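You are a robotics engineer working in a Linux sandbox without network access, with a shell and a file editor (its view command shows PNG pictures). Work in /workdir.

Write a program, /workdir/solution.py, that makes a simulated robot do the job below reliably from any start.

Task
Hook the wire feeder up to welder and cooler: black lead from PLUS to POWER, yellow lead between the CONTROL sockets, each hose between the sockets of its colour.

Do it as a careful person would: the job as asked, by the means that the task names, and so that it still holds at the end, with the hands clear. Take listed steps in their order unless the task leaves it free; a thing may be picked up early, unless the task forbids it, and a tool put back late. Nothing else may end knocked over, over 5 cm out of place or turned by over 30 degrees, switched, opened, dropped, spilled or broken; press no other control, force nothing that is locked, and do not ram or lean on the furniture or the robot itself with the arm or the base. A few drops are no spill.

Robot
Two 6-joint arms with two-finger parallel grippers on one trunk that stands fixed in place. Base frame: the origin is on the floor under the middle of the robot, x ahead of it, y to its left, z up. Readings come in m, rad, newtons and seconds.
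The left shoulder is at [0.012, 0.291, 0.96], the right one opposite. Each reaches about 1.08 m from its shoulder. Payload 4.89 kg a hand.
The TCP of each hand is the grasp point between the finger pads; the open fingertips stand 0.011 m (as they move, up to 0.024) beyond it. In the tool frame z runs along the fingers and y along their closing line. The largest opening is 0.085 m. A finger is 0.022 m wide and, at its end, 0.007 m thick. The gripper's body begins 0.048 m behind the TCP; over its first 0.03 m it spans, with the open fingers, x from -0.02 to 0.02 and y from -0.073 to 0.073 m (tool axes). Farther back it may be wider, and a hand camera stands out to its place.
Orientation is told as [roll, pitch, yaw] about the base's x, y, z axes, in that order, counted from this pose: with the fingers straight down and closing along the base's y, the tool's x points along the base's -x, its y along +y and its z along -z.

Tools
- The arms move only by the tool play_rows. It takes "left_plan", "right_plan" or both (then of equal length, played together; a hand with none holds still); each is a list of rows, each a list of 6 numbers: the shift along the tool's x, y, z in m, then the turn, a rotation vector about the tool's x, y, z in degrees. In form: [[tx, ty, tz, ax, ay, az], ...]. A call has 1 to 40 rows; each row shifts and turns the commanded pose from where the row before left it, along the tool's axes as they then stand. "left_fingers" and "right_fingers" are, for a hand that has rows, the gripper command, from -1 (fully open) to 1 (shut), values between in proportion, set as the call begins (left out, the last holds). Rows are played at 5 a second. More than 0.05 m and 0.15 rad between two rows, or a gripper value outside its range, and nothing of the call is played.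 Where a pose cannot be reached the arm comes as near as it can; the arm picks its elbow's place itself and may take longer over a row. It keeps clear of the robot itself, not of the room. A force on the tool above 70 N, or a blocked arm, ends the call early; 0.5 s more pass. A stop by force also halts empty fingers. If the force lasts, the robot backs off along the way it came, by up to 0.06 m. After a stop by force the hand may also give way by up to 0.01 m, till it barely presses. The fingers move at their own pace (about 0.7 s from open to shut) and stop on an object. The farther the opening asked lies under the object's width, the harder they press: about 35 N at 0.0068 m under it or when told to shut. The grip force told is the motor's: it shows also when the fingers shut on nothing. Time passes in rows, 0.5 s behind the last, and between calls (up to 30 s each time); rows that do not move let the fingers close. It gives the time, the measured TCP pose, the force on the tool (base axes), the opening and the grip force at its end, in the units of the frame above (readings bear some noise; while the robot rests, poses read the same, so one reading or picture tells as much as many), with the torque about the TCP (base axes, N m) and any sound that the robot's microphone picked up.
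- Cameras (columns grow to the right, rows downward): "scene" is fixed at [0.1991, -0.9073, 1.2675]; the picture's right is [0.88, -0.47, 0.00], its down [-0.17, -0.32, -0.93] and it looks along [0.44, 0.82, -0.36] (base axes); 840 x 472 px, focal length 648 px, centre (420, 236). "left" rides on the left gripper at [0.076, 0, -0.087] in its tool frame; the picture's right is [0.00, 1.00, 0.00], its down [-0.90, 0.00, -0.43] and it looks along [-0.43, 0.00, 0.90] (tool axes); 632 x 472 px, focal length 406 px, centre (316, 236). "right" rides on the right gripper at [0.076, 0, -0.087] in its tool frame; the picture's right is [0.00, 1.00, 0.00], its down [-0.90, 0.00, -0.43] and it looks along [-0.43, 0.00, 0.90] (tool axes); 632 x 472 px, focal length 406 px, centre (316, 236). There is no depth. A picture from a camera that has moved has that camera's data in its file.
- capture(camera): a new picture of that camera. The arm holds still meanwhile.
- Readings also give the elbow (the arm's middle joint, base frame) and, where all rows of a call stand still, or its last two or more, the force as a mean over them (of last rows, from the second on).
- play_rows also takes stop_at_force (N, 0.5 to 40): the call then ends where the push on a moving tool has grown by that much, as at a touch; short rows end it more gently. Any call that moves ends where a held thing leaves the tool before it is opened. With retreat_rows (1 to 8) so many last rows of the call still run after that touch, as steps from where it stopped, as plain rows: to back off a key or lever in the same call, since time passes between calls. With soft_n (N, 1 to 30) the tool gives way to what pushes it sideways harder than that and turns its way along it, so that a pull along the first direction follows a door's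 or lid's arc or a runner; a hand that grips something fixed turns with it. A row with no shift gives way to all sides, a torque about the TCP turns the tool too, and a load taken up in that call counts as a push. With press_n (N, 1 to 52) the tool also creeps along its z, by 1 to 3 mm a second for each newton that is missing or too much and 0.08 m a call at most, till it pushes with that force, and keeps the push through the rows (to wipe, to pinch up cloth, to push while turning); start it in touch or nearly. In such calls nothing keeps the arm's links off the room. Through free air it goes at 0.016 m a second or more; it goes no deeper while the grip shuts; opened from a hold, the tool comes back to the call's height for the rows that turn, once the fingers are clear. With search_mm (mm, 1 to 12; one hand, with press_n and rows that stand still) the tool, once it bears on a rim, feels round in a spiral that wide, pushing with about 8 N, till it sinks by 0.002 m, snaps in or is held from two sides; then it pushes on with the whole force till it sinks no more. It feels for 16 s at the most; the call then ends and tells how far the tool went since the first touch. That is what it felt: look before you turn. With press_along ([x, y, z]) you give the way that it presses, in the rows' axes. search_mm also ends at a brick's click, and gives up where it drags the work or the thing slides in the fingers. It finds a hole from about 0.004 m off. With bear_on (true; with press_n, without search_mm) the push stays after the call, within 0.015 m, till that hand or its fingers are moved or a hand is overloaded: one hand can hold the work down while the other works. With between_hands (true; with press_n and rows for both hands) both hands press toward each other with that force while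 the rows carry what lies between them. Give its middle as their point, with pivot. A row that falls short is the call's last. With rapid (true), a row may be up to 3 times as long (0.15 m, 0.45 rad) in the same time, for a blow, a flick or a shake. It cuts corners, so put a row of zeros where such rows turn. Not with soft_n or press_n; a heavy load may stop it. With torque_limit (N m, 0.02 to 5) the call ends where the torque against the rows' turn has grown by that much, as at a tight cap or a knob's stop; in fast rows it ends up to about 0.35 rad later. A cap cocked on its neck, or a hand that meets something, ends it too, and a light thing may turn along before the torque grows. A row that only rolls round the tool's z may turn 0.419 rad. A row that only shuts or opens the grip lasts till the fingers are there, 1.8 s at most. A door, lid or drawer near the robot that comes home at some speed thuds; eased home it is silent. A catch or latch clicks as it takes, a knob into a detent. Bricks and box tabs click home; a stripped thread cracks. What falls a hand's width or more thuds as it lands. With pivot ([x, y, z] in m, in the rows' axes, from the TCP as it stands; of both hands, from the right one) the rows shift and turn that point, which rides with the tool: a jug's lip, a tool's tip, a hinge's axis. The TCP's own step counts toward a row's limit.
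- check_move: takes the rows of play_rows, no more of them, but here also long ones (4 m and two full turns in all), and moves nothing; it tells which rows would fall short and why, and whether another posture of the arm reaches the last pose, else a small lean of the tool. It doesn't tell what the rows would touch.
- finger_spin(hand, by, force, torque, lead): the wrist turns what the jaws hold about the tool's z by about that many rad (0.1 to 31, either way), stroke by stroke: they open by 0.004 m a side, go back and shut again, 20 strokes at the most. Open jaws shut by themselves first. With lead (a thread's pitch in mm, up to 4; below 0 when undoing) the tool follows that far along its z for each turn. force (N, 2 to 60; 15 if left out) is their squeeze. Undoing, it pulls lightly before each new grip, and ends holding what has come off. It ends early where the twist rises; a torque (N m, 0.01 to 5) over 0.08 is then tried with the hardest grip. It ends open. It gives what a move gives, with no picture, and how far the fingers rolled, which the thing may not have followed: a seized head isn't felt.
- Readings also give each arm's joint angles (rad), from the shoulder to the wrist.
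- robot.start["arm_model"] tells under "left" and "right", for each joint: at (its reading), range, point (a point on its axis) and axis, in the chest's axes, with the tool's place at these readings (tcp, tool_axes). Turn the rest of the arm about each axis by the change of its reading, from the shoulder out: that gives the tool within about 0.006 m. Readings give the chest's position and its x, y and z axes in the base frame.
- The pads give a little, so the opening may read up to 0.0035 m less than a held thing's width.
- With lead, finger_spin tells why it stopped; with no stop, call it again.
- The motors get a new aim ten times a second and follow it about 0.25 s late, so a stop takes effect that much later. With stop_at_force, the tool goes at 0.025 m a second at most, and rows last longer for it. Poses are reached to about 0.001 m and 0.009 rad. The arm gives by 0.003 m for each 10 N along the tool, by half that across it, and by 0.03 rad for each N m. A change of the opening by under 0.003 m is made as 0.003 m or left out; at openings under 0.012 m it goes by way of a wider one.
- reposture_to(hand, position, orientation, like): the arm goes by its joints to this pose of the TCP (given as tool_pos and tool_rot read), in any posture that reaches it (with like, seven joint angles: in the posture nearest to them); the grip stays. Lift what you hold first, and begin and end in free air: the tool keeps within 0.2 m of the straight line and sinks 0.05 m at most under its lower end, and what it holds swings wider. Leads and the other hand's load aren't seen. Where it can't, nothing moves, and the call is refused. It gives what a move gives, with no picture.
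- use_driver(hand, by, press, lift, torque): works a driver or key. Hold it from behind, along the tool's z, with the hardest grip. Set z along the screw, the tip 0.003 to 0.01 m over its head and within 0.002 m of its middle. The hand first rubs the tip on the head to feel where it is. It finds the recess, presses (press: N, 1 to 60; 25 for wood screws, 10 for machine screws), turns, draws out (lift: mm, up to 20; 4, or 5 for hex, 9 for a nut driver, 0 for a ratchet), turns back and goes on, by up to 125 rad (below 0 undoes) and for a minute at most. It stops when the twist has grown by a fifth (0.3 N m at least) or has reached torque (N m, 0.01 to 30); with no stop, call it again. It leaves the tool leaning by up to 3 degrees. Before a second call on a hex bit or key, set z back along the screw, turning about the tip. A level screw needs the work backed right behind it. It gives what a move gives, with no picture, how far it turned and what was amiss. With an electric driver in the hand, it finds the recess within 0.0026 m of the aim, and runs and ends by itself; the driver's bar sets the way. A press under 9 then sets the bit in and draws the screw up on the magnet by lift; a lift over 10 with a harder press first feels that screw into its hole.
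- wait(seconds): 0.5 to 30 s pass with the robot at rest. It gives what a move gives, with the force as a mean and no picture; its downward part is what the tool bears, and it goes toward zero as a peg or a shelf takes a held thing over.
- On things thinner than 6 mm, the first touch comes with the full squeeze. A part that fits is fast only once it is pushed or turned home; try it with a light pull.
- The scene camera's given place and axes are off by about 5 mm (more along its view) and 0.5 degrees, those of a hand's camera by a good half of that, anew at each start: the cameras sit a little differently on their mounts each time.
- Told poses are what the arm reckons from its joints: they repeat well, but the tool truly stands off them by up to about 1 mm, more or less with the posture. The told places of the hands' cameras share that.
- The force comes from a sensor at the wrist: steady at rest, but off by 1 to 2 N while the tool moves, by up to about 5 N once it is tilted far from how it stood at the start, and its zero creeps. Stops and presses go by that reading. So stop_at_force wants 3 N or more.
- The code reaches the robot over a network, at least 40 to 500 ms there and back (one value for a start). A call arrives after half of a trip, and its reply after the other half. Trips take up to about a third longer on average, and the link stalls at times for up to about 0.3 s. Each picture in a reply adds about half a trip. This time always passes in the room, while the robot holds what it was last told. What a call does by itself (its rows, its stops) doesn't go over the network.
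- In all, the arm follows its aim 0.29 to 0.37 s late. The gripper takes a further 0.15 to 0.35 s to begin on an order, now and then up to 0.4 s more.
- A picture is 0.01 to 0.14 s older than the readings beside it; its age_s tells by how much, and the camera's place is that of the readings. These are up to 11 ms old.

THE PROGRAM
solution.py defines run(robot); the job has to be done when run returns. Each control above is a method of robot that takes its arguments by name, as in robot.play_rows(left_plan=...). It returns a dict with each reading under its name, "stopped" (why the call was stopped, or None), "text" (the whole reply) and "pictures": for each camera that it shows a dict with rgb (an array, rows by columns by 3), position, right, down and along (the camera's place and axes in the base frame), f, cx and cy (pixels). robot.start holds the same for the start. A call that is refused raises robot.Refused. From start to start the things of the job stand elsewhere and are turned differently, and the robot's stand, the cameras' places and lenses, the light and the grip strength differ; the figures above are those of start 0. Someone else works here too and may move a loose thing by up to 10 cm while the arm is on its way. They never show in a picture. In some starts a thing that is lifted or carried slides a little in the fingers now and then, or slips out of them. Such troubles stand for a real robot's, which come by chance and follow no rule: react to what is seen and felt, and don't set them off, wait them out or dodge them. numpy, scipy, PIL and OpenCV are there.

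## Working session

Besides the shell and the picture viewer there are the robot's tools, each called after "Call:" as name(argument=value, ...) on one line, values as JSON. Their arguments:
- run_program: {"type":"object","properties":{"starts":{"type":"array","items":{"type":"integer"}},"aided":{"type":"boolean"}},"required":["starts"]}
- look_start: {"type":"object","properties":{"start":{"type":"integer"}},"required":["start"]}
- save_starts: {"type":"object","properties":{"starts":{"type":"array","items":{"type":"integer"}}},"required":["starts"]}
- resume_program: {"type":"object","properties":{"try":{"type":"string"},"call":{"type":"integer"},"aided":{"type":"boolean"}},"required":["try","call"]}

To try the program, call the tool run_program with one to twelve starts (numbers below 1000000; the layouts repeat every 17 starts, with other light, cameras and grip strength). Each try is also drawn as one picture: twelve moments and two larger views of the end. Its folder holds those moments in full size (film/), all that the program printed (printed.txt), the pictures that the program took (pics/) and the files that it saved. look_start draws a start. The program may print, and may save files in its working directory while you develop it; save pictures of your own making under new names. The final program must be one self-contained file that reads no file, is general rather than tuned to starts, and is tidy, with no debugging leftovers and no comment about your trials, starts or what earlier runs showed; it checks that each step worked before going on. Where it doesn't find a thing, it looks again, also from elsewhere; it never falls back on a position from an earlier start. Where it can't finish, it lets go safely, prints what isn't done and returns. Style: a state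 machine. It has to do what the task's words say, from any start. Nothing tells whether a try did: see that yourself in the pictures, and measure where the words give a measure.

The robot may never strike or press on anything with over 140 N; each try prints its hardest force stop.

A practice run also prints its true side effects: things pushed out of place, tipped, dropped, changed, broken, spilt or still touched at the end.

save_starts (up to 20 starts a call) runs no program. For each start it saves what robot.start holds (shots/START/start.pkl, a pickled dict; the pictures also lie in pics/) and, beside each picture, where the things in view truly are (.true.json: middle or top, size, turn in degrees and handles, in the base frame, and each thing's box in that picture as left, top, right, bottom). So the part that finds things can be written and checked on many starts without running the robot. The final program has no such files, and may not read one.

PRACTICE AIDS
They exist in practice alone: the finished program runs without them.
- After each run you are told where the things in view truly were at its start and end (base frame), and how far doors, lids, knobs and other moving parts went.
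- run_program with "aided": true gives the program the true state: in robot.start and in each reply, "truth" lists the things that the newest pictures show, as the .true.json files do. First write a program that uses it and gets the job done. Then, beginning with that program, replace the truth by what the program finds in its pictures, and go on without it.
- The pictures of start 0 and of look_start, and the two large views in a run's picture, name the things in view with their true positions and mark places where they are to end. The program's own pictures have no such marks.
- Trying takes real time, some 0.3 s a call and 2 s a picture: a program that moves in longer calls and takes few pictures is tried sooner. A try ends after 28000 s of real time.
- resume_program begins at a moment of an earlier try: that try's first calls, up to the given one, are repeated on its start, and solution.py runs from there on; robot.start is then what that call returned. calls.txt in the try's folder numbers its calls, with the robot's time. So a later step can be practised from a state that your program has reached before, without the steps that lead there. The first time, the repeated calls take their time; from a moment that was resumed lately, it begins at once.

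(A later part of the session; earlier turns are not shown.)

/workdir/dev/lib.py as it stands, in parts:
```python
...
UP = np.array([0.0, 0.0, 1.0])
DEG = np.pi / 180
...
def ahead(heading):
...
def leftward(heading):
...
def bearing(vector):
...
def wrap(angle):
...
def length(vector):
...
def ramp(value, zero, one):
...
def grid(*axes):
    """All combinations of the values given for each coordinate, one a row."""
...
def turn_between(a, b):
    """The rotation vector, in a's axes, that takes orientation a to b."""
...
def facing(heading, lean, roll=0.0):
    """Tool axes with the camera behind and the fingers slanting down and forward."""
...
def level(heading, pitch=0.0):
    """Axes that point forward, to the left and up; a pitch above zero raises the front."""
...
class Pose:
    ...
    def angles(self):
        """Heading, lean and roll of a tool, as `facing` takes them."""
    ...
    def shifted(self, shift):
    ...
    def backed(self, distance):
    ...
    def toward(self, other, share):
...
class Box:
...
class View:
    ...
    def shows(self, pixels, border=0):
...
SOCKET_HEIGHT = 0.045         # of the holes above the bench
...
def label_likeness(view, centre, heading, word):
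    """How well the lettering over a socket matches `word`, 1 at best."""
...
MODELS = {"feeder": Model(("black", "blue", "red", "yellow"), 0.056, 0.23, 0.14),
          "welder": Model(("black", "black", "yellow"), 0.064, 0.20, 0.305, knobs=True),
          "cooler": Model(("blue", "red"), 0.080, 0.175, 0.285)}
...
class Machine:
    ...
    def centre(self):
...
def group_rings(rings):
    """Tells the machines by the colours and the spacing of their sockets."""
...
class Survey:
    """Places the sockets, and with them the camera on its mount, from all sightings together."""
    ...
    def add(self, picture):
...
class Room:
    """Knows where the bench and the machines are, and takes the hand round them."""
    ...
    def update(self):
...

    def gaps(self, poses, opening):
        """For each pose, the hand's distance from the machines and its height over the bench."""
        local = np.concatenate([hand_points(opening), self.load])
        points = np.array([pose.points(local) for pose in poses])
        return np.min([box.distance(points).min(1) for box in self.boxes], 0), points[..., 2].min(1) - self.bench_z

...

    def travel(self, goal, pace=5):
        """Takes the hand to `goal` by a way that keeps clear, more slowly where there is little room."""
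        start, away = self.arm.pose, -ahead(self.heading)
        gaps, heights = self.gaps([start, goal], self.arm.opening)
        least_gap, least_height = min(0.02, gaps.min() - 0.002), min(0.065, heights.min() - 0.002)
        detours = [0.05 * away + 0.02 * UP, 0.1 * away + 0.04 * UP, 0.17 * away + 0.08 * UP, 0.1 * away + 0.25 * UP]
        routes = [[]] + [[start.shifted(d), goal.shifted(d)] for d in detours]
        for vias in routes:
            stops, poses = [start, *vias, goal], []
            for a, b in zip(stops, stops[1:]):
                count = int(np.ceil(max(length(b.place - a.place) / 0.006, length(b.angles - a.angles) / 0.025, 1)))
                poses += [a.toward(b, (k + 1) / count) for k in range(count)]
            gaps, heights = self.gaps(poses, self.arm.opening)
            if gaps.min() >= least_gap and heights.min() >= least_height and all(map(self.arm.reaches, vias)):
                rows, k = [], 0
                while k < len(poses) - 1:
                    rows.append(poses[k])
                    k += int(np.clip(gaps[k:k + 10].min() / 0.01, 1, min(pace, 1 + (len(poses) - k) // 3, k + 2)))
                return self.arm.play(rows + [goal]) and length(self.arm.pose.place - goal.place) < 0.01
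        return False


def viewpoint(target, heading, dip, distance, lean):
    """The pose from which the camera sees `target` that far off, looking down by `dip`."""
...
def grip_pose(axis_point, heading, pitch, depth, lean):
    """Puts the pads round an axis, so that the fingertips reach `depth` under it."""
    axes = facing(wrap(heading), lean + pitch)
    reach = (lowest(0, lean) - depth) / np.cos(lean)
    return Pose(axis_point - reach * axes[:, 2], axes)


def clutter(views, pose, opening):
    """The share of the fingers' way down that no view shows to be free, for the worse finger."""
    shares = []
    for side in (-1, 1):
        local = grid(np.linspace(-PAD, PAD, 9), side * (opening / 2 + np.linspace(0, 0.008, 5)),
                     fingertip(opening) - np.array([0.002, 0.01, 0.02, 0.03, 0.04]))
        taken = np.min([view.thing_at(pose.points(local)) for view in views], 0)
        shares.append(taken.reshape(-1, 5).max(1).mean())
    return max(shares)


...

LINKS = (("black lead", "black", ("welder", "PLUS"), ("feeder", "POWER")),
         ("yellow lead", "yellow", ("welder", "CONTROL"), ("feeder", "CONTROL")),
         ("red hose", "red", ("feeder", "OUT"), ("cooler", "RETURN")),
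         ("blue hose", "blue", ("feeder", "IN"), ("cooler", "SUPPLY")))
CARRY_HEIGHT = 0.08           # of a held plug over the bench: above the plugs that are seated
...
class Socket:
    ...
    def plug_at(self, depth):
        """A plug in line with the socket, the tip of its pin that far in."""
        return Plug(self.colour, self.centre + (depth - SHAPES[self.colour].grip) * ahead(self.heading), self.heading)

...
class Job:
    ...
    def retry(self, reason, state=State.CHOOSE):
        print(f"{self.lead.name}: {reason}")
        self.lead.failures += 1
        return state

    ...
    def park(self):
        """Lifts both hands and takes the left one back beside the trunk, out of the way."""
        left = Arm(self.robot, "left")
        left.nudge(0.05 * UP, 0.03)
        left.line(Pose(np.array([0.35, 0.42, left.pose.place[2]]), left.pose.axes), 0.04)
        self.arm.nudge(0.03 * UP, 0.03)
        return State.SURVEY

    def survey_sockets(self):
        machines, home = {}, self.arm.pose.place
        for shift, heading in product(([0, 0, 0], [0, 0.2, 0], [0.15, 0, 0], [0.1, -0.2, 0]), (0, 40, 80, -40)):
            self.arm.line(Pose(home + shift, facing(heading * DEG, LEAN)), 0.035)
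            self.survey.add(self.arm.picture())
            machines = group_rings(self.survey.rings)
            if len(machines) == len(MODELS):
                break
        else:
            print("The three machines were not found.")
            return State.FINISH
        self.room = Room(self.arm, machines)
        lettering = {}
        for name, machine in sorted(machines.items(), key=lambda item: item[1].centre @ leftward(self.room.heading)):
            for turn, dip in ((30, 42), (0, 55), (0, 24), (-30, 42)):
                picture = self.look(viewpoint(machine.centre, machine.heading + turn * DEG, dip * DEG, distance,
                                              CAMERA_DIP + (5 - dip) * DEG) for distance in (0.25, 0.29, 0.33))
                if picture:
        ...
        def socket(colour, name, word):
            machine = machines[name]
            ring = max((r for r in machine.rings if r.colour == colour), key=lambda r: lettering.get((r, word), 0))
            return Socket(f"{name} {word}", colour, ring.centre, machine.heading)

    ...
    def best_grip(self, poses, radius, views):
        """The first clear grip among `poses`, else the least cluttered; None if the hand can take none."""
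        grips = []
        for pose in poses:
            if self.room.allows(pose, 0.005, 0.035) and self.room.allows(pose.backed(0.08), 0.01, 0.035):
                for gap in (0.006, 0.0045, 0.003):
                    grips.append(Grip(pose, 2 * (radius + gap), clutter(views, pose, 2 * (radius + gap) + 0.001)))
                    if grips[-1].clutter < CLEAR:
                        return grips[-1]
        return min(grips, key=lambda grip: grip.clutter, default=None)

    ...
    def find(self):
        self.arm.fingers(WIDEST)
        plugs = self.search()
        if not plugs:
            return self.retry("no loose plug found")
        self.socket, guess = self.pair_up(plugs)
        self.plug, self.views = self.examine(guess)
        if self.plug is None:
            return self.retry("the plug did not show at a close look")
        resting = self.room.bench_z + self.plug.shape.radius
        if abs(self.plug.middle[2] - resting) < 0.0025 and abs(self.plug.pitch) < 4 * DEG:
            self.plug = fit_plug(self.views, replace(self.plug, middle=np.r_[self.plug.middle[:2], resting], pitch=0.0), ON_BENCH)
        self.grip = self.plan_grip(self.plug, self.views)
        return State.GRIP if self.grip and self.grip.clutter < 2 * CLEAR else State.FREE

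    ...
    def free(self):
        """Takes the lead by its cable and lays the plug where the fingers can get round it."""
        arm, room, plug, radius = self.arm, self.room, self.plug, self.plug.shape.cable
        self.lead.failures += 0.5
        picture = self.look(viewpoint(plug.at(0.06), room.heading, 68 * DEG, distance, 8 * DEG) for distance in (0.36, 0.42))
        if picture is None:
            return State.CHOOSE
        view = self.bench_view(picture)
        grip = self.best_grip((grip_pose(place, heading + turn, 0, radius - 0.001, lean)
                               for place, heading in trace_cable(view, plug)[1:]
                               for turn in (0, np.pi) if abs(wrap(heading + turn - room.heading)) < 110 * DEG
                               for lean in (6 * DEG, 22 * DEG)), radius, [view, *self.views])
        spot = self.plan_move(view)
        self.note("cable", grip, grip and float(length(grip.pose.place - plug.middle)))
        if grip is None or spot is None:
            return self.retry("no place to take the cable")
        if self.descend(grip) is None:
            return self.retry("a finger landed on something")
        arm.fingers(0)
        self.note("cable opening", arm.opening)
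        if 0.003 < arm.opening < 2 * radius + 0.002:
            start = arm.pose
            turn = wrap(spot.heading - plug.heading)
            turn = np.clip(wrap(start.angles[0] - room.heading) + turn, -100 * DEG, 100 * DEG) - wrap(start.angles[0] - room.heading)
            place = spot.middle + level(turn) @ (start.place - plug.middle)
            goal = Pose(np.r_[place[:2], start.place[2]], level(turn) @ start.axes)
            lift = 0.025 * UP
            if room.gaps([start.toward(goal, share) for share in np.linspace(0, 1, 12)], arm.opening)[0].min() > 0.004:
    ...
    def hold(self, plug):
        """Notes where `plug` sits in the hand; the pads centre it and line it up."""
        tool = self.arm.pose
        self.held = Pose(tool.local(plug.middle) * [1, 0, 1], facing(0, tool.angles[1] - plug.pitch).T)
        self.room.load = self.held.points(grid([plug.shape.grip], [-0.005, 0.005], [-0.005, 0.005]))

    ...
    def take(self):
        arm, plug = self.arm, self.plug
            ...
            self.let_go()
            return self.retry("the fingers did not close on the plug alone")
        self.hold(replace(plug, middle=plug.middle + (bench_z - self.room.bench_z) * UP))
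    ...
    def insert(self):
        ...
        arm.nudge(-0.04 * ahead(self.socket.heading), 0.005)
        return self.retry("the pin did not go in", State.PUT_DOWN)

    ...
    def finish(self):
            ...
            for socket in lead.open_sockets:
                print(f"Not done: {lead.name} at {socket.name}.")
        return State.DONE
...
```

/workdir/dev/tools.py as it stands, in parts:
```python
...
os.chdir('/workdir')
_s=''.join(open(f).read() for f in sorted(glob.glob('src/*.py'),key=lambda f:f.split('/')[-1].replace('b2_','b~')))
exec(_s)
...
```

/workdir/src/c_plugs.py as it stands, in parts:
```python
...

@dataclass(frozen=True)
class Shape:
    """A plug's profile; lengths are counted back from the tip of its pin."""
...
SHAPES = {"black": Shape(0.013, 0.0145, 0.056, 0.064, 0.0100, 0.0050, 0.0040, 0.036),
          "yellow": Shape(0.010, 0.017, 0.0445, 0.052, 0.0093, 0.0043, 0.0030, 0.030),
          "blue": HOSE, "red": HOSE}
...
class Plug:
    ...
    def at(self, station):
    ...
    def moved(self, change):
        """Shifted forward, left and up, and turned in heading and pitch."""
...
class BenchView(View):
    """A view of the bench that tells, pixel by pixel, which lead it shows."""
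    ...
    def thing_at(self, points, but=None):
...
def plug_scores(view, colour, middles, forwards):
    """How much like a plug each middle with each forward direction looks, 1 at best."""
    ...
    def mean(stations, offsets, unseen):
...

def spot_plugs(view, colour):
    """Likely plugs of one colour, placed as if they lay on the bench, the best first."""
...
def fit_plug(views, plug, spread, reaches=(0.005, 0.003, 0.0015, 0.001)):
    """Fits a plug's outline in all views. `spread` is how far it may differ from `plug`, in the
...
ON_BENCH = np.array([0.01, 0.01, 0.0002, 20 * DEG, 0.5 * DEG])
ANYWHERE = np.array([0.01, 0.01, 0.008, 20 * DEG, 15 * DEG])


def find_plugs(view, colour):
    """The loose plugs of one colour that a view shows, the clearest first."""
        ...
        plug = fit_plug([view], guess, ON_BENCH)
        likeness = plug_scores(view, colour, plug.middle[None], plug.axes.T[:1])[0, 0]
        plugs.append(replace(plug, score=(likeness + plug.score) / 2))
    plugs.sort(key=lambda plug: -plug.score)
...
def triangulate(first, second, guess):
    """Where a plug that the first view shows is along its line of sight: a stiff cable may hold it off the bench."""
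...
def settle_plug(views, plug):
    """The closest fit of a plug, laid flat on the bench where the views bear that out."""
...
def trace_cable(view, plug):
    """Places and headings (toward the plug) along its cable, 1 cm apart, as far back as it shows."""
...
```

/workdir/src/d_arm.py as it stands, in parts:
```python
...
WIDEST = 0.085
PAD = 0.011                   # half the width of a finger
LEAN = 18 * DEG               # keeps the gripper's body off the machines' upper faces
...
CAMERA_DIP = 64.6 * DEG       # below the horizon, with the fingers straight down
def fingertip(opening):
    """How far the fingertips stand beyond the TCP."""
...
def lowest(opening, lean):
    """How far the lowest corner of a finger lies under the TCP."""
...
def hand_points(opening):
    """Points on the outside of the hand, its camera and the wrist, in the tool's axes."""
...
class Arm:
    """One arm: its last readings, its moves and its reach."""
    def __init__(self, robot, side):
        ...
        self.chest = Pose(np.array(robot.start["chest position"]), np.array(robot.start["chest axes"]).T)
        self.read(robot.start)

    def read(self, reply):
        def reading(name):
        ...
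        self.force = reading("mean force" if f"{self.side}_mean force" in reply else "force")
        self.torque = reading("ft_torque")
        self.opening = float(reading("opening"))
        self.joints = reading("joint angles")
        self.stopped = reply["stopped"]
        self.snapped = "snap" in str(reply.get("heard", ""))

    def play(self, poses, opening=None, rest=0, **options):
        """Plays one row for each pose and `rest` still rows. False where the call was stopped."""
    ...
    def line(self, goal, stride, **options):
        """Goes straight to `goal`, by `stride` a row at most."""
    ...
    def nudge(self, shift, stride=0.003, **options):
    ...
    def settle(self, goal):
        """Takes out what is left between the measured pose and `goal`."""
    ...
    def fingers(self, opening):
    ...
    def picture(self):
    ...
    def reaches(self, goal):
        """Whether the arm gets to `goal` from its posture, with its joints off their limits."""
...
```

```bash
cd /workdir && cp src/f_job.py dev/f_job_old.txt && python3 - <<'E'
p='src/d_arm.py'; s=open(p).read()
s=s.replace('''        self.torque = reading("ft_torque")
''','')
s=s.replace('''        self.snapped = "snap" in str(reply.get("heard", ""))
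''','''        self.snaps += "snap" in str(reply.get("heard", ""))
''')
s=s.replace('''        self.read(robot.start)
''','''        self.snaps = 0        # how often a latch has been heard
        self.read(robot.start)
''')
open(p,'w').write(s)

p='src/e_room.py'; s=open(p).read()
a=s.index('    def gaps(self'); b=s.index('    def travel(self')
s=s[:a]+'''    def gaps(self, poses, opening=None):
        """For each pose, the hand's distance from the machines and its height over the bench:
        of the hand as it is now, with its load, or else of the bare hand with that opening."""
        local = hand_points(opening) if opening else np.concatenate([hand_points(self.arm.opening), self.load])
        points = np.array([pose.points(local) for pose in poses])
        return np.min([box.distance(points).min(1) for box in self.boxes], 0), points[..., 2].min(1) - self.bench_z

    def allows(self, pose, margin, opening=None):
        return self.gaps([pose], opening)[0][0] >= margin and self.arm.reaches(pose)

'''+s[b:]
s=s.replace("def travel(self, goal, pace=5):","def travel(self, goal, **options):")
s=s.replace("self.gaps([start, goal], self.arm.opening)","self.gaps([start, goal])").replace("self.gaps(poses, self.arm.opening)","self.gaps(poses)")
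s=s.replace("min(pace, 1 + (len(poses) - k) // 3, k + 2)","min(5, 1 + (len(poses) - k) // 3, k + 2)")
s=s.replace("return self.arm.play(rows + [goal]) and","return self.arm.play(rows + [goal], **options) and")
a=s.index('@dataclass\nclass Grip')
s=s[:a].rstrip()+'\n\n\n'
open(p,'w').write(s)
E
cat > src/e2_hand.py <<'E'
# ---------------------------------------------------------------- handling plugs

STIFFNESS = 3300.0            # of the arm against a push, N/m
CLEAR = 0.03                  # clutter that does not count


class Fill(Enum):
    EMPTY = auto()
    LOOSE = auto()            # a plug has been put in, but may not have latched
    HOME = auto()


@dataclass(eq=False)
class Socket:
    name: str
    colour: str
    centre: np.ndarray
    heading: float
    fill: Fill = Fill.EMPTY

    @property
    def shape(self):
        return SHAPES[self.colour]

    @property
    def pose(self):
        return Pose(self.centre, level(self.heading))

    @property
    def plug_box(self):
        return Box(self.pose, (-0.05, -0.009, -0.009), (0, 0.009, 0.009))

    def plug_at(self, depth):
        """A plug in line with the socket, the tip of its pin that far in."""
        return Plug(self.colour, self.centre + (depth - self.shape.grip) * ahead(self.heading), self.heading)

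    def depth(self, plug):
        return self.pose.local(plug.at(0))[0]


@dataclass
class Grip:
    pose: Pose
    opening: float            # on the way down
    clutter: float = 0.0      # the share of the fingers' way that other things seem to take


def grip_pose(axis_point, heading, pitch, depth, lean):
    """Puts the pads round an axis, so that the fingertips reach `depth` under it."""
    axes = facing(wrap(heading), lean + pitch)
    reach = (lowest(0, lean) - depth) / np.cos(lean)
    return Pose(axis_point - reach * axes[:, 2], axes)


def clutter(views, pose, opening):
    """The share of the fingers' way down that no view shows to be free, for the worse finger."""
    shares = []
    for side in (-1, 1):
        local = grid(np.linspace(-PAD, PAD, 9), side * (opening / 2 + np.linspace(0, 0.008, 5)),
                     fingertip(opening) - np.array([0.002, 0.01, 0.02, 0.03, 0.04]))
        taken = np.min([view.thing_at(pose.points(local)) for view in views], 0)
        shares.append(taken.reshape(-1, 5).max(1).mean())
    return max(shares)


class Hand:
    """Plans grips, takes a plug, knows where it sits in the fingers and pushes it in."""

    def __init__(self, room):
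        self.arm, self.room = room.arm, room
        self.held = self.colour = self.unloaded = None

    def best_grip(self, poses, radius, views):
        """The first clear grip among `poses`, else the least cluttered; None if the hand can take none."""
        grips = []
        for pose in poses:
            if self.room.allows(pose, 0.005, 0.035) and self.room.allows(pose.backed(0.08), 0.01, 0.035):
                for gap in (0.006, 0.0045, 0.003):
                    opening = 2 * (radius + gap)
                    grips.append(Grip(pose, opening, clutter(views, pose, opening + 0.001)))
                    if grips[-1].clutter < CLEAR:
                        return grips[-1]
        return min(grips, key=lambda grip: grip.clutter, default=None)

    def plug_grip(self, plug, views):
        shape = plug.shape
        depth = min(plug.middle[2] - self.room.bench_z - 0.001, shape.radius + 0.005)
        return self.best_grip((grip_pose(plug.at(shape.grip + back), plug.heading, plug.pitch, depth, lean)
                               for lean, back in product((LEAN, 28 * DEG), (0, 0.004, -0.003))), shape.radius, views)

    def cable_grip(self, plug, views, skipped):
        """A grip on the cable behind a plug, leaving out that many of the nearest places."""
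        radius = plug.shape.cable
        return self.best_grip((grip_pose(place, heading + turn, 0, radius - 0.001, lean)
                               for place, heading in trace_cable(views[0], plug)[skipped:]
                               for turn in (0, np.pi) if abs(wrap(heading + turn - self.room.heading)) < 110 * DEG
                               for lean in (6 * DEG, 22 * DEG)), radius, views)

    def descend(self, grip):
        """Lowers the fingers to `grip`, feeling for the bench. Gives how much higher the bench is felt
        than it was seen; None, with the hand back up, where something is in the way."""
        arm, bench_z = self.arm, self.room.bench_z
        arm.fingers(grip.opening)
        if not self.room.travel(grip.pose.backed(0.06)):
            return None
        arm.settle(grip.pose.backed(0.06))
        aim = grip.pose.place[2] - lowest(0, grip.pose.angles[1])
        deeper = 0.005 if aim < bench_z + 0.002 else 0.0
        free = (arm.line(grip.pose.backed(0.012), 0.005, stop_at_force=4)
                and arm.line(grip.pose.backed(-deeper), 0.002, stop_at_force=4))
        felt = arm.pose.place[2] - lowest(arm.opening, arm.pose.angles[1])
        note("touch", not free, felt - aim)
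        if felt > aim + 0.002:
            arm.line(grip.pose.backed(0.08), 0.012)
            return None
        if not free:
            arm.line(arm.pose.backed(0.0018), 0.002)
        return felt - bench_z if deeper and not free else 0.0

    def hold(self, plug):
        """Notes where `plug` sits in the hand; the pads centre it and line it up."""
        tool, self.colour = self.arm.pose, plug.colour
        self.held = Pose(tool.local(plug.middle) * [1, 0, 1], facing(0, tool.angles[1] - plug.pitch).T)
        self.room.load = self.held.points(grid([plug.shape.grip], [-0.005, 0.005], [-0.005, 0.005]))

    @property
    def plug(self):
        pose = self.arm.pose @ self.held
        return Plug(self.colour, pose.place, bearing(pose.axes[:, 0]), np.arcsin(pose.axes[2, 0]))

    def pose_for(self, plug):
        """The tool's pose that puts the held plug where `plug` is."""
        return plug.pose @ self.held.inverse

    def let_go(self, width):
        self.arm.fingers(width + 0.012)
        self.held, self.room.load = None, np.zeros((0, 3))
        self.arm.line(self.arm.pose.backed(0.08), 0.012)

    def tare(self):
        self.arm.play([], rest=3)
        self.unloaded = self.arm.force

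    def load(self, socket):
        """The hand's push on a socket: inward, to the left and up."""
        return (self.unloaded - self.arm.force) @ level(socket.heading)

    def step(self, socket, inward, rigid):
        """A short move into a socket. A rigid grip gives way to side forces; a plug pushed from
        behind would buckle that way, so there the hand keeps to the socket's axis."""
        sideways = self.load(socket)[1:] / STIFFNESS if rigid else socket.pose.local(self.plug.middle)[1:]
        self.arm.nudge(level(socket.heading) @ np.r_[inward, -0.5 * sideways], rest=3)
        note("push", socket.depth(self.plug), self.load(socket), socket.pose.local(self.plug.middle)[1:] * 1000)

    def push(self, socket, force, depth, rigid=True):
        """Pushes, step by step, till a latch snaps or up to that force or depth."""
        snaps = self.arm.snaps
        for _ in range(25):
            missing = force - self.load(socket)[0]
            if self.arm.snaps > snaps or missing < 0 or socket.depth(self.plug) > depth:
                break
            self.step(socket, min(0.003, 0.0005 + missing / STIFFNESS), rigid)

    def ease(self, socket, rigid=True):
        for _ in range(3):
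            if abs(self.load(socket)[0]) > 4:
                self.step(socket, -0.85 * self.load(socket)[0] / STIFFNESS, rigid)


class Eyes:
    """Takes the hand's camera to where it can see, and finds the plugs with it."""

    def __init__(self, room, survey):
        self.arm, self.room, self.survey = room.arm, room, survey

    def go_to(self, poses):
        """Goes to the first of `poses` that the hand can take; False if there is none."""
        return any(self.room.allows(pose, 0.015) and self.room.travel(pose) for pose in poses)

    def view(self, hidden=()):
        solids = [box.corners for box in (*self.room.boxes, *hidden)]
        return BenchView(self.arm.picture(), self.survey.mount, self.room.bench_z, solids)

    def study(self, machine):
        """Adds close views of a machine's sockets to the survey, and gives them."""
        views = []
        for turn, dip in ((30, 42), (0, 55), (0, 24), (-30, 42), (15, 32), (-15, 32), (0, 42)):
            if len(views) >= 4 and min(map(self.survey.close_sightings, machine.rings)) >= 2:
                break
            if self.go_to(viewpoint(machine.centre, machine.heading + turn * DEG, dip * DEG, distance,
                                    CAMERA_DIP + (5 - dip) * DEG) for distance in (0.25, 0.29, 0.33)):
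                views.append(self.survey.add(self.arm.picture()))
                self.room.update()
        return views

    def search(self, sockets, wanted, hidden, turn):
        """Loose plugs for these sockets, each with the view that shows it, sought from above the bench
        at one place after another. A doubtful one is given only where there is no clear one."""
        heading, found = self.room.heading, []
        row = Pose(np.mean([socket.centre for socket in sockets], 0) - SOCKET_HEIGHT * UP, level(heading))
        for back, right in ((0.16, 0.03), (0.16, 0.25), (0.16, -0.2), (0.35, 0.03), (0.16, 0.45)):
            if self.go_to(viewpoint(row.points(np.array([-back, -right, 0])), heading + turn, 66 * DEG, distance, 10 * DEG)
                          for distance in (0.42, 0.36)):
                view = self.view(hidden)
                found += [(plug, view) for plug in find_plugs(view, sockets[0].colour)]
            found.sort(key=lambda sighting: -sighting[0].score)
            clear = [(plug, view) for k, (plug, view) in enumerate(found) if plug.score > 0.72
                     and all(length(plug.middle - other.middle) > 0.015 for other, _ in found[:k])]
            if len(clear) >= wanted:
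                break
        return clear[:wanted] or [(plug, view) for plug, view in found[:1] if plug.score > 0.55]

    def examine(self, guess, overview, flip):
        """A loose plug's pose from a side view and one from above, and these views; None where they don't show it."""
        side = (np.sign(wrap(self.room.heading - guess.heading)) or 1) * (-1 if flip else 1)
        plug, views = guess, []
        for turns, dip, lean in (((55, -55, 90, -90, 130, -130), 50, 24), ((0, 20, -20, 45, -45, 90, -90, 150), 66, 14)):
            if not self.go_to(viewpoint(plug.at(0.035), plug.heading + side * turn * DEG, dip * DEG, distance, lean * DEG)
                              for turn in turns for distance in (0.2, 0.25)):
                return None, views
            views.append(self.view())
            plug = triangulate(overview, views[0], guess) if len(views) == 1 else settle_plug(views, plug)
        likeness = max(plug_likeness(view, plug) for view in views)
        note("likeness", likeness, plug)
        return (plug if plug.score > 0.4 and likeness > 0.5 else None), views

    def in_hand(self, plug):
        """The held plug as the camera sees it, where that clearly differs from `plug`; else `plug`."""
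        views = [self.view()]
        kept = fit_plug(views, plug, np.array([0.001, 0.002, 0.001, 1 * DEG, 2 * DEG]), (0.002, 0.001))
        slid = max((fit_plug(views, plug.moved([forward, 0, 0, 0, pitch * DEG]), IN_HAND)
                    for forward, pitch in ((0, 0), (0.008, 0), (-0.008, 0), (0, 18), (0, -18))), key=lambda fit: fit.score)
        note("hold", kept, slid)
        return slid if slid.score > kept.score + 0.15 and length(slid.at(0) - plug.at(0)) > 0.0025 else plug

    def in_socket(self, socket):
        """The plug that sits in a socket, from the best pair of views; None where none shows."""
        views, best = [], None
        starts = [socket.plug_at(socket.shape.pin - out).moved([0, 0, -0.4 * out, 0, 15 * out]) for out in (0, 0.004, 0.008)]
        for turn in (-28, 28, 0, -55, 55):
            if self.go_to(viewpoint(starts[0].middle, socket.heading + turn * DEG, dip * DEG, distance, 16 * DEG)
                          for dip, distance in ((62, 0.22), (58, 0.25), (54, 0.3))):
                view = self.view()
                fits = [fit_plug([other, view], start, IN_SOCKET) for other in views for start in starts]
                best = max(fits + [best] * bool(best), key=lambda fit: fit.score, default=None)
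                views.append(view)
            if best and (best.score > 0.75 or best.score < 0.3 and len(views) > 2):
                break
        note("socket", socket, best and (socket.depth(best) - socket.shape.pin), best)
        return best if best and best.score > 0.45 else None

    def free_spot(self, plug, sockets, view):
        """Where on the bench a plug would lie clear of the other leads, near where it is and near its sockets."""
        room = self.room
        row = Pose(np.r_[sockets[0].centre[:2], room.bench_z + plug.shape.radius], level(room.heading))
        now, anchors = row.local(plug.middle), row.local(np.array([socket.centre for socket in sockets]))
        around = grid(np.arange(-0.04, 0.031, 0.007), np.arange(-0.04, 0.041, 0.004), [0])
        weights = ramp(abs(around[:, 1]), 0.045, 0.022)
        best, cheapest = None, np.inf
        for place in grid(np.arange(-0.19, -0.085, 0.02), now[1] + np.arange(-0.14, 0.141, 0.01), [0]):
            spot = replace(plug, middle=row.points(place), heading=room.heading, pitch=0.0)
            cost = ((view.thing_at(spot.pose.points(around), but=plug.colour) * weights).mean()
                    + 0.3 * length(place - now) + 0.05 * ramp(length(place - now), 0.025, 0.015)
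                    + 0.2 * length(place) + 2 * max(0, length(place - anchors).max() - 0.26))
            if cost < cheapest and self.arm.reaches(grip_pose(spot.middle, spot.heading, 0, 0, LEAN)):
                best, cheapest = spot, cost
        return best


E
cat > src/f_job.py <<'E'
# ---------------------------------------------------------------- the job

# Each lead with its ends, in the order that lets its loose end swing clear of the other leads.
LINKS = (("black lead", "black", ("feeder", "POWER"), ("welder", "PLUS")),
         ("yellow lead", "yellow", ("welder", "CONTROL"), ("feeder", "CONTROL")),
         ("red hose", "red", ("feeder", "OUT"), ("cooler", "RETURN")),
         ("blue hose", "blue", ("feeder", "IN"), ("cooler", "SUPPLY")))
CARRY_HEIGHT = 0.08           # of a held plug over the bench: above the plugs that are seated
STAND_OFF = 0.012             # of the pin from its socket before the push
SNAG = 12                     # the pull on a carried lead that stops the move
GRIPPED_PUSH, FIRM_PUSH = 34, 46
TRIES, ROUNDS = 9, 3          # setbacks that a plug may have in a round; rounds over all leads


class State(Enum):
    PARK = auto()
    SURVEY = auto()
    CHOOSE = auto()
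    FIND = auto()
    FREE = auto()
    GRIP = auto()
    CARRY = auto()
    AIM = auto()
    INSERT = auto()
    CHECK = auto()
    PRESS = auto()
    PUT_BACK = auto()
    INSPECT = auto()
    FINISH = auto()
    DONE = auto()


@dataclass(eq=False)
class Lead:
    name: str
    sockets: list
    setbacks: list            # the states that have failed since a plug of this lead last went home

    def sockets_that_are(self, fill):
        return [socket for socket in self.sockets if socket.fill is fill]

    @property
    def done(self):
        return self.sockets == self.sockets_that_are(Fill.HOME)


class Job:
    def __init__(self, robot):
        self.robot = robot
        self.arm = Arm(robot, "right")
        self.state = State.PARK
        self.leads, self.rounds = [], 0
        self.room = self.eyes = self.hand = None
        self.lead = self.socket = self.plug = self.views = self.grip = None

    def run(self):
        steps = {State.PARK: self.park, State.SURVEY: self.survey, State.CHOOSE: self.choose, State.FIND: self.find,
                 State.FREE: self.free, State.GRIP: self.take, State.CARRY: self.carry, State.AIM: self.aim,
                 State.INSERT: self.insert, State.CHECK: self.check, State.PRESS: self.press,
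                 State.PUT_BACK: self.put_back, State.INSPECT: self.inspect, State.FINISH: self.finish}
        while self.state is not State.DONE:
            self.state = steps[self.state]()

    @property
    def sockets(self):
        return [socket for lead in self.leads for socket in lead.sockets]

    def setback(self, reason, state=State.CHOOSE):
        print(f"{self.lead.name}: {reason}")
        self.lead.setbacks.append(self.state)
        return state

    def park(self):
        """Lifts both hands and takes the left one back beside the trunk, out of the way."""
        left = Arm(self.robot, "left")
        left.nudge(0.05 * UP, 0.03)
        left.line(Pose(np.array([0.35, 0.42, left.pose.place[2]]), left.pose.axes), 0.04)
        self.arm.nudge(0.03 * UP, 0.03)
        return State.SURVEY

    def survey(self):
        """Looks round from high up till the three machines are known, then studies each from close by."""
        survey, home = Survey(), self.arm.pose.place
        for shift, heading in product(([0, 0, 0], [0, 0.2, 0], [0.15, 0, 0], [0.1, -0.2, 0]), (0, 40, 80, -40)):
            self.arm.line(Pose(home + shift, facing(heading * DEG, LEAN)), 0.035)
            survey.add(self.arm.picture())
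            machines = group_rings(survey.rings)
            if len(machines) == len(MODELS):
                break
        else:
            print("The three machines were not found.")
            return State.FINISH
        self.room = Room(self.arm, machines)
        self.eyes, self.hand = Eyes(self.room, survey), Hand(self.room)
        views = {name: self.eyes.study(machines[name]) for name in ("cooler", "feeder", "welder")}

        def socket(colour, name, word):
            """The socket of that colour; where a machine has two, the lettering decides."""
            machine = machines[name]
            ring = max((ring for ring in machine.rings if ring.colour == colour),
                       key=lambda ring: sum(label_likeness(view, ring.centre, machine.heading, word) for view in views[name]))
            return Socket(f"{name} {word}", colour, ring.centre, machine.heading)

        self.leads = [Lead(name, [socket(colour, *end) for end in ends], []) for name, colour, *ends in LINKS]
        return State.CHOOSE

    def choose(self):
        self.lead = next((lead for lead in self.leads if not lead.done and len(lead.setbacks) < TRIES), None)
        if self.lead is None:
            return State.INSPECT
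        self.arm.fingers(WIDEST)
        return State.CHECK if self.lead.sockets_that_are(Fill.LOOSE) else State.FIND

    def pair_up(self, sockets, found):
        """The socket to fill next and the sighting of its plug. Ends keep their sides, so the lead stays untwisted."""
        if len(found) < 2:
            return min(sockets, key=lambda socket: length(socket.centre - found[0][0].middle)), found[0]
        way = sockets[0].centre - sockets[1].centre
        found = sorted(found, key=lambda sighting: -sighting[0].middle @ way)
        crosses = [(sockets[0].centre - found[1][0].middle) @ way < 0, (sockets[1].centre - found[0][0].middle) @ way > 0]
        end = crosses.index(False) if any(crosses) else len(self.lead.setbacks) // 3 % 2
        return sockets[end], found[end]

    def find(self):
        """Finds a loose plug of the lead, measures it and decides how to take it."""
        lead, tries = self.lead, len(self.lead.setbacks)
        empty = lead.sockets_that_are(Fill.EMPTY)
        hidden = [socket.plug_box for socket in self.sockets if socket.fill is not Fill.EMPTY]
        found = self.eyes.search(lead.sockets, len(empty), hidden, (0, 30, -30)[tries % 3] * DEG)
        if not found:
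            return self.setback("no loose plug found")
        self.socket, (guess, overview) = self.pair_up(empty, found)
        self.plug, self.views = self.eyes.examine(guess, overview, flip=tries % 2)
        if self.plug is None:
            return self.setback("the plug did not show at a close look")
        self.grip = self.hand.plug_grip(self.plug, self.views)
        if self.grip is None or lead.setbacks[-2:] == [State.GRIP] * 2:
            return State.FREE
        raised = self.plug.middle[2] > self.room.bench_z + self.plug.shape.radius + 0.01
        return State.GRIP if self.grip.clutter < 2 * CLEAR or raised or lead.setbacks[-2:] == [State.FREE] * 2 else State.FREE

    def free(self):
        """Takes the lead by its cable and lays the plug where the fingers can get round it."""
        arm, room, plug = self.arm, self.room, self.plug
        if not self.eyes.go_to(viewpoint(plug.at(0.06), room.heading, 68 * DEG, distance, 8 * DEG) for distance in (0.36, 0.42)):
            return self.setback("the cable could not be looked at")
        view = self.eyes.view()
        grip = self.hand.cable_grip(plug, [view, *self.views], 1 + 2 * (self.lead.setbacks.count(State.FREE) % 3))
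        spot = self.eyes.free_spot(plug, sorted(self.lead.sockets, key=lambda socket: socket is not self.socket), view)
        note("cable", grip, grip and float(length(grip.pose.place - plug.middle)), spot)
        if grip is None or spot is None or self.hand.descend(grip) is None:
            return self.setback("no place to take the cable")
        arm.fingers(0)
        note("cable opening", arm.opening)
        if 0.003 < arm.opening < 2 * plug.shape.cable + 0.002:
            start, lift = arm.pose, 0.025 * UP
            stance = wrap(start.angles[0] - room.heading)
            turn = level(np.clip(stance + wrap(spot.heading - plug.heading), -100 * DEG, 100 * DEG) - stance)
            goal = Pose(np.r_[(spot.middle + turn @ (start.place - plug.middle))[:2], start.place[2]], turn @ start.axes)
            if room.gaps([start.toward(goal, share) for share in np.linspace(0, 1, 12)])[0].min() > 0.004:
                if arm.nudge(lift, 0.005, stop_at_force=8):
                    arm.line(goal.shifted(lift), 0.005, stop_at_force=8)
                arm.nudge((start.place[2] - arm.pose.place[2]) * UP, 0.004, stop_at_force=5)
        self.hand.let_go(arm.opening)
        return self.setback("the plug lay hemmed in")

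    def take(self):
        plug = self.plug
        higher = self.hand.descend(self.grip)
        if higher is None:
            return self.setback("a finger landed on something")
        self.arm.fingers(0)
        note("opening", self.arm.opening)
        if abs(self.arm.opening - 2 * plug.shape.radius) > 0.002:
            self.hand.let_go(max(self.arm.opening, 2 * plug.shape.radius))
            return self.setback("the fingers did not close on the plug alone")
        self.plug = plug.moved([0, 0, higher, 0, 0])
        self.hand.hold(self.plug)
        return State.CARRY

    def over_socket(self, before):
        """The tool's pose with the held plug at carrying height, that far before the socket."""
        return self.hand.pose_for(self.socket.plug_at(-before)).shifted((CARRY_HEIGHT - SOCKET_HEIGHT) * UP)

    def still_held(self):
        return self.arm.opening > 2 * self.socket.shape.radius - 0.003

    def carry(self):
        """Lifts the plug and takes it to where the camera sees it against the bench."""
        arm = self.arm
        rise = self.room.bench_z + CARRY_HEIGHT - self.hand.plug.middle[2]
        if (arm.line(arm.pose.backed(rise / np.cos(LEAN)), 0.005, stop_at_force=SNAG)
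                and self.room.travel(self.over_socket(0.1), stop_at_force=SNAG) and self.still_held()):
            return State.AIM
        return self.setback("the carry failed", State.PUT_BACK)

    def aim(self):
        """Looks whether the plug has slid in the fingers, and brings it before its socket."""
        arm, hand, socket = self.arm, self.hand, self.socket
        hand.hold(self.eyes.in_hand(hand.plug))
        if not self.room.allows(hand.pose_for(socket.plug_at(0.7 * socket.shape.pin)), 0.001, arm.opening):
            return self.setback("the plug sits askew in the fingers", State.PUT_BACK)
        before = hand.pose_for(socket.plug_at(-STAND_OFF))
        if (self.room.travel(self.over_socket(0.035), stop_at_force=SNAG)
                and arm.line(before, 0.005, stop_at_force=SNAG) and self.still_held()):
            arm.settle(before)
            return State.INSERT
        return self.setback("the way to the socket failed", State.PUT_BACK)

    def insert(self):
        """Feels the pin into its hole and pushes as hard as the pads allow."""
        arm, hand, socket, pin = self.arm, self.hand, self.socket, self.socket.shape.pin

        def on_rim():
            return socket.depth(hand.plug) < pin - 0.008

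        snaps = arm.snaps
        hand.tare()
        arm.nudge(STAND_OFF * ahead(socket.heading), rest=3, stop_at_force=8)
        hand.push(socket, 10, pin)
        if on_rim():
            arm.play([], rest=3, press_n=10, search_mm=6, press_along=(arm.pose.axes.T @ ahead(socket.heading)).tolist())
            arm.play([], rest=3)
            note("search", socket.depth(hand.plug), hand.load(socket))
        if arm.snaps == snaps:
            hand.push(socket, 16 if on_rim() else GRIPPED_PUSH, pin + 0.003)
        if arm.snaps == snaps and on_rim():
            arm.nudge(-0.04 * ahead(socket.heading), 0.005)
            again = self.lead.setbacks[-1:] == [State.INSERT]
            return self.setback("the pin did not go in", State.PUT_BACK if again else State.CARRY)
        hand.ease(socket)
        return self.release(snaps)

    def release(self, snaps):
        """Lets the plug go in its socket; it is home if the latch has been heard since."""
        self.hand.let_go(2 * self.socket.shape.radius)
        if self.arm.snaps == snaps:
            self.socket.fill = Fill.LOOSE
            return self.setback(f"not yet latched at {self.socket.name}")
        self.socket.fill = Fill.HOME
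        self.lead.setbacks.clear()
        return State.CHOOSE

    def check(self):
        """Looks at a socket whose plug may not have latched."""
        socket = self.socket = self.lead.sockets_that_are(Fill.LOOSE)[0]
        self.plug = self.eyes.in_socket(socket)
        if self.plug is None:
            socket.fill = Fill.EMPTY
        elif State.PRESS in self.lead.setbacks and socket.depth(self.plug) > socket.shape.pin - 0.002:
            socket.fill = Fill.HOME
        else:
            return State.PRESS
        return State.CHOOSE

    def press(self):
        """The pads slip on a sleeve before a stiff latch gives: grips behind the plug's taper and pushes on that."""
        arm, hand, socket, shape = self.arm, self.hand, self.socket, self.socket.shape
        neck = self.plug.at(shape.length)
        straight = socket.plug_at(socket.depth(self.plug))
        pose = grip_pose(neck - PAD * ahead(socket.heading), socket.heading, 0, 0.015, LEAN)
        if hand.descend(Grip(pose, 2 * shape.radius + 0.008)) is None:
            return self.setback("no room behind the plug")
        snaps = arm.snaps
        arm.fingers(PRESS_OPENING)
        note("neck", arm.opening)
        arm.nudge(straight.at(shape.length) - neck, 0.002)
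        hand.hold(straight)
        hand.tare()
        hand.push(socket, FIRM_PUSH, shape.pin + 0.008, rigid=False)
        hand.ease(socket, rigid=False)
        return self.release(snaps)

    def put_back(self):
        """Lays a plug that is still held down where it was taken."""
        arm, hand = self.arm, self.hand
        if self.still_held():
            down = hand.pose_for(self.plug)
            self.room.travel(Pose(down.place + 0.05 * UP, self.grip.pose.axes), stop_at_force=SNAG)
            arm.nudge((self.grip.pose.place[2] - arm.pose.place[2]) * UP, 0.005, stop_at_force=5)
        hand.let_go(2 * self.socket.shape.radius)
        return State.CHOOSE

    def inspect(self):
        """Looks at every socket once more; what is amiss gets another round."""
        self.arm.fingers(WIDEST)
        for socket in sorted(self.sockets, key=lambda socket: socket.centre @ leftward(self.room.heading)):
            plug = self.eyes.in_socket(socket)
            if plug is None:
                socket.fill = Fill.EMPTY
            elif socket.fill is Fill.EMPTY or socket.depth(plug) < socket.shape.pin - 0.0028:
                socket.fill = Fill.LOOSE
        self.rounds += 1
        for lead in self.leads:
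            lead.setbacks.clear()
        return State.FINISH if self.rounds == ROUNDS or all(lead.done for lead in self.leads) else State.CHOOSE

    def finish(self):
        """Takes the hand clear and tells what is not done."""
        if self.room:
            self.room.travel(self.arm.pose.shifted(0.1 * UP - 0.1 * ahead(self.room.heading)))
        for lead in self.leads:
            for socket in lead.sockets:
                if socket.fill is not Fill.HOME:
                    print(f"Not done: {lead.name} at {socket.name}.")
        return State.DONE


def run(robot):
    Job(robot).run()
E
python3 - <<'E'
p='/workdir/src/c_plugs.py'; s=open(p).read()
s=s.replace('''def spot_plugs(view, colour):''','''def plug_likeness(view, plug):
    return plug_scores(view, plug.colour, plug.middle[None], plug.axes.T[:1])[0, 0]


def spot_plugs(view, colour):''')
s=s.replace('''        likeness = plug_scores(view, colour, plug.middle[None], plug.axes.T[:1])[0, 0]
        plugs.append(replace(plug, score=(likeness + plug.score) / 2))''','''        plugs.append(replace(plug, score=(plug_likeness(view, plug) + plug.score) / 2))''')
s=s.replace('''ANYWHERE = np.array([0.01, 0.01, 0.008, 20 * DEG, 15 * DEG])
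''','''ANYWHERE = np.array([0.01, 0.01, 0.008, 20 * DEG, 15 * DEG])
IN_HAND = np.array([0.006, 0.002, 0.004, 1 * DEG, 12 * DEG])
IN_SOCKET = np.array([0.004, 0.003, 0.003, 5 * DEG, 5 * DEG])
''')
open(p,'w').write(s)
E
cat > dev/build.py <<'E'
import sys,re,glob
key=lambda f:f.split('/')[-1].replace('b2_','b~').replace('e2_','e~')
s=''.join(open(f).read() for f in sorted(glob.glob('/workdir/src/*.py'),key=key))
open('/workdir/dev/lib.py','w').write(s)
if len(sys.argv)>1 and sys.argv[1]=='final':
    s=''.join(l for l in s.splitlines(True) if not re.match(r'\s+note\(',l))
else:
    states=re.findall(r'State\.\w+: self\.(\w+)',s)
    s+=f'\n_STATES={states}\n'+open('/workdir/dev/wrap.py').read()+'\n'+'\n'.join(sys.argv[1:])+'\n'
open('/workdir/solution.py','w').write(s)
compile(s,'solution.py','exec'); print(len(s.splitlines()),'lines')
E
cat > dev/wrap.py <<'E'

# ---- development wrapper (never part of the final file)
import pickle as _pickle, traceback as _tb, time as _time
np.set_printoptions(suppress=True, linewidth=200)
_LOG = []
import builtins as _bi
_TXT = open('log.txt', 'w')
def print(*a): _bi.print(*a, file=_TXT, flush=True)
_S = {'clock': 0, 'truth': [], 'state': '', 'job': None, 'set': []}
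def _mm(x): return np.round(np.asarray(x) * 1e3, 1).tolist()
def _true_plugs(colour=None):
    out = []
    for t in _S['truth'] or []:
        if 'plug' in t['name'] and (colour is None or t['name'].startswith(colour)):
            c = t['name'].split()[0]; h = (t['yaw'] + 90) * DEG; p = (t.get('tilt', 90) - 90) * DEG
            out.append(Plug(c, np.array(t['centre']) + level(h, p)[:, 0] * (SHAPES[c].length / 2 - SHAPES[c].grip), h, p))
    return out
def _vs(p):
    T = _true_plugs(p.colour)
    if not T: return ''
    t = min(T, key=lambda t: length(t.middle - p.middle))
    return f"err {_mm(t.pose.local(p.middle))} h {wrap(p.heading - t.heading) / DEG:.1f} p {t.pitch / DEG:.1f}"
class _Proxy:
    def __init__(s, r): s.r = r; s.start = r.start; s.Refused = r.Refused; s.n = 0; _S['proxy'] = s
    def play_rows(s, **k):
        s.n += 1; rep = s.r.play_rows(**k); _S['clock'] = rep['clock']; _S['rep'] = rep
        if rep['stopped'] and k.get('stop_at_force', 99) > 5 or rep.get('heard') or 'leant' in rep['text'] or 'search_mm' in k:
            print(f"   [{s.n}] stop:", str(rep['stopped'])[:70], 'heard:', rep.get('heard'), 'LEANT' * ('leant' in rep['text']))
        return rep
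    def capture(s, **k):
        s.n += 1; rep = s.r.capture(**k); _S['truth'] = rep.get('truth'); j = _S['job']
        pic = dict(rep['pictures'][k['camera']]); pic['rgb'] = cv2.imencode('.png', np.ascontiguousarray(pic['rgb']))[1]
        m = j.eyes.survey.mount if j.eyes else Pose(np.zeros(3), np.eye(3)); held = j.hand and j.hand.held
        _LOG.append(dict(n=s.n, state=_S['state'], picture=pic, truth=rep.get('truth'), pose=(j.arm.pose.place, j.arm.pose.axes), opening=j.arm.opening,
            mount=(m.place, m.axes), colour=j.lead.sockets[0].colour if j.lead else None, held=(held.place, held.axes) if held else None,
            machines={n: [(r.colour, r.centre, r.heading) for r in m.rings] for n, m in j.room.machines.items()} if j.room else None,
            bench=j.room.bench_z if j.room else None, plugged=[(q.name, q.colour, q.centre, q.heading, q.fill is not Fill.EMPTY) for q in j.sockets]))
        return rep
    def __getattr__(s, name): return getattr(s.r, name)
def _fmt(x, j):
    if isinstance(x, Plug):
        if j.hand.held is not None:
            c = j.hand.plug; return f"sc {x.score:.2f} d {_mm(c.pose.local(x.middle))} dp {(x.pitch - c.pitch) / DEG:.1f} {_vs(x)}"
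        m = min((q for q in j.sockets if q.colour == x.colour), key=lambda q: length(q.centre - x.middle))
        return f"{x.colour} sc {x.score:.2f} at {np.round(Pose(m.centre - SOCKET_HEIGHT * UP, level(m.heading)).local(x.middle) * 1e3).astype(int).tolist()} {m.name[0]}.{m.name.split()[1]} h {wrap(x.heading - m.heading) / DEG:.0f} p {x.pitch / DEG:.0f} {_vs(x)}"
    if isinstance(x, Grip): return f"grip open {x.opening * 1e3:.0f} lean {x.pose.angles[1] / DEG:.0f} clutter {x.clutter:.2f}"
    if isinstance(x, np.ndarray): return str(np.round(x, 1).tolist())
    if isinstance(x, float): return f"{x * 1e3:.1f}"
    if isinstance(x, (list, tuple)): return '; '.join(_fmt(y, j) for y in x if not isinstance(y, View))
    if isinstance(x, Socket): return x.name
    return str(x)
def note(tag, *things): print(f"   [{_S['proxy'].n}] {tag}", *[_fmt(t, _S['job']) for t in things])
def _spy(cls, name, state=False):
    f = getattr(cls, name)
    def g(o, *a, **k):
        if state: _S['state'] = name
        r = f(o, *a, **k); j = _S['job']
        if state:
            if name not in ('choose', 'park'): print(f"[{_S['proxy'].n}] t={_S['clock']:.0f} {name} -> {r.name}")
            if name == 'survey' and j.room:
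                m = j.eyes.survey.mount
                print('   mount', _mm(m.place), np.round(turn_between(np.eye(3), m.axes) / DEG, 2), 'bench', _mm(j.room.bench_z),
                      [(n, round(m.heading / DEG, 1), _mm([r.centre[2] - 0.785 for r in m.rings])) for n, m in j.room.machines.items()])
        elif name == 'setback': _S['set'].append(j.lead.name[:3] + ':' + j.state.name)
        else: note(name, r)
        return r
    setattr(cls, name, g)
for _n in _STATES: _spy(Job, _n, True)
_spy(Eyes, 'search'); _spy(Job, 'pair_up'); _spy(Hand, 'plug_grip'); _spy(Job, 'setback')
def run(robot):
    j = Job(_Proxy(robot)); _S['job'] = j
    try: j.run()
    except Exception: print(_tb.format_exc()); _bi.print(_tb.format_exc()[-600:])
    _bi.print('RESULT', [q.name for q in j.sockets if q.fill is not Fill.HOME], ' '.join(_S['set']), 'rounds', j.rounds, 'clock', round(_S['clock']))
    _pickle.dump(_LOG, open('log.pkl', 'wb'))
E
sed -i "s/key=lambda f:f.split('\/')\[-1\].replace('b2_','b~')/key=lambda f:f.split('\/')[-1].replace('b2_','b~').replace('e2_','e~')/" dev/tools.py
echo "def note(*a): pass" >> dev/tools.py
python3 dev/build.py "PRESS_OPENING=0" "GRIPPED_PUSH=12" && python3 -m pyflakes solution.py 2>/dev/null | head; grep -n "close_sightings" solution.py | head
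```

```text
1517 lines
400:    def close_sightings(self, ring):
1046:            if len(views) >= 4 and min(map(self.survey.close_sightings, machine.rings)) >= 2:
```

```bash
cd /workdir && python3 - <<'E'
p='src/f_job.py'; s=open(p).read()
s=s.replace('''        arm, hand = self.arm, self.hand
        if self.still_held():
            down = hand.pose_for(self.plug)
            self.room.travel(Pose(down.place + 0.05 * UP, self.grip.pose.axes), stop_at_force=SNAG)
            arm.nudge((self.grip.pose.place[2] - arm.pose.place[2]) * UP, 0.005, stop_at_force=5)
        hand.let_go(2 * self.socket.shape.radius)
''','''        arm, taken = self.arm, self.grip.pose
        if self.still_held():
            self.room.travel(taken.backed(0.05), stop_at_force=SNAG)
            arm.line(arm.pose.backed((taken.place[2] - arm.pose.place[2]) / np.cos(LEAN)), 0.005, stop_at_force=5)
        self.hand.let_go(2 * self.socket.shape.radius)
''')
s=s.replace('''        self.plug = plug.moved([0, 0, higher, 0, 0])
        self.hand.hold(self.plug)
''','''        self.hand.hold(plug.moved([0, 0, higher, 0, 0]))
''')
open(p,'w').write(s)
E
python3 dev/build.py "PRESS_OPENING=0" "GRIPPED_PUSH=12"
```

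```text
1515 lines
```

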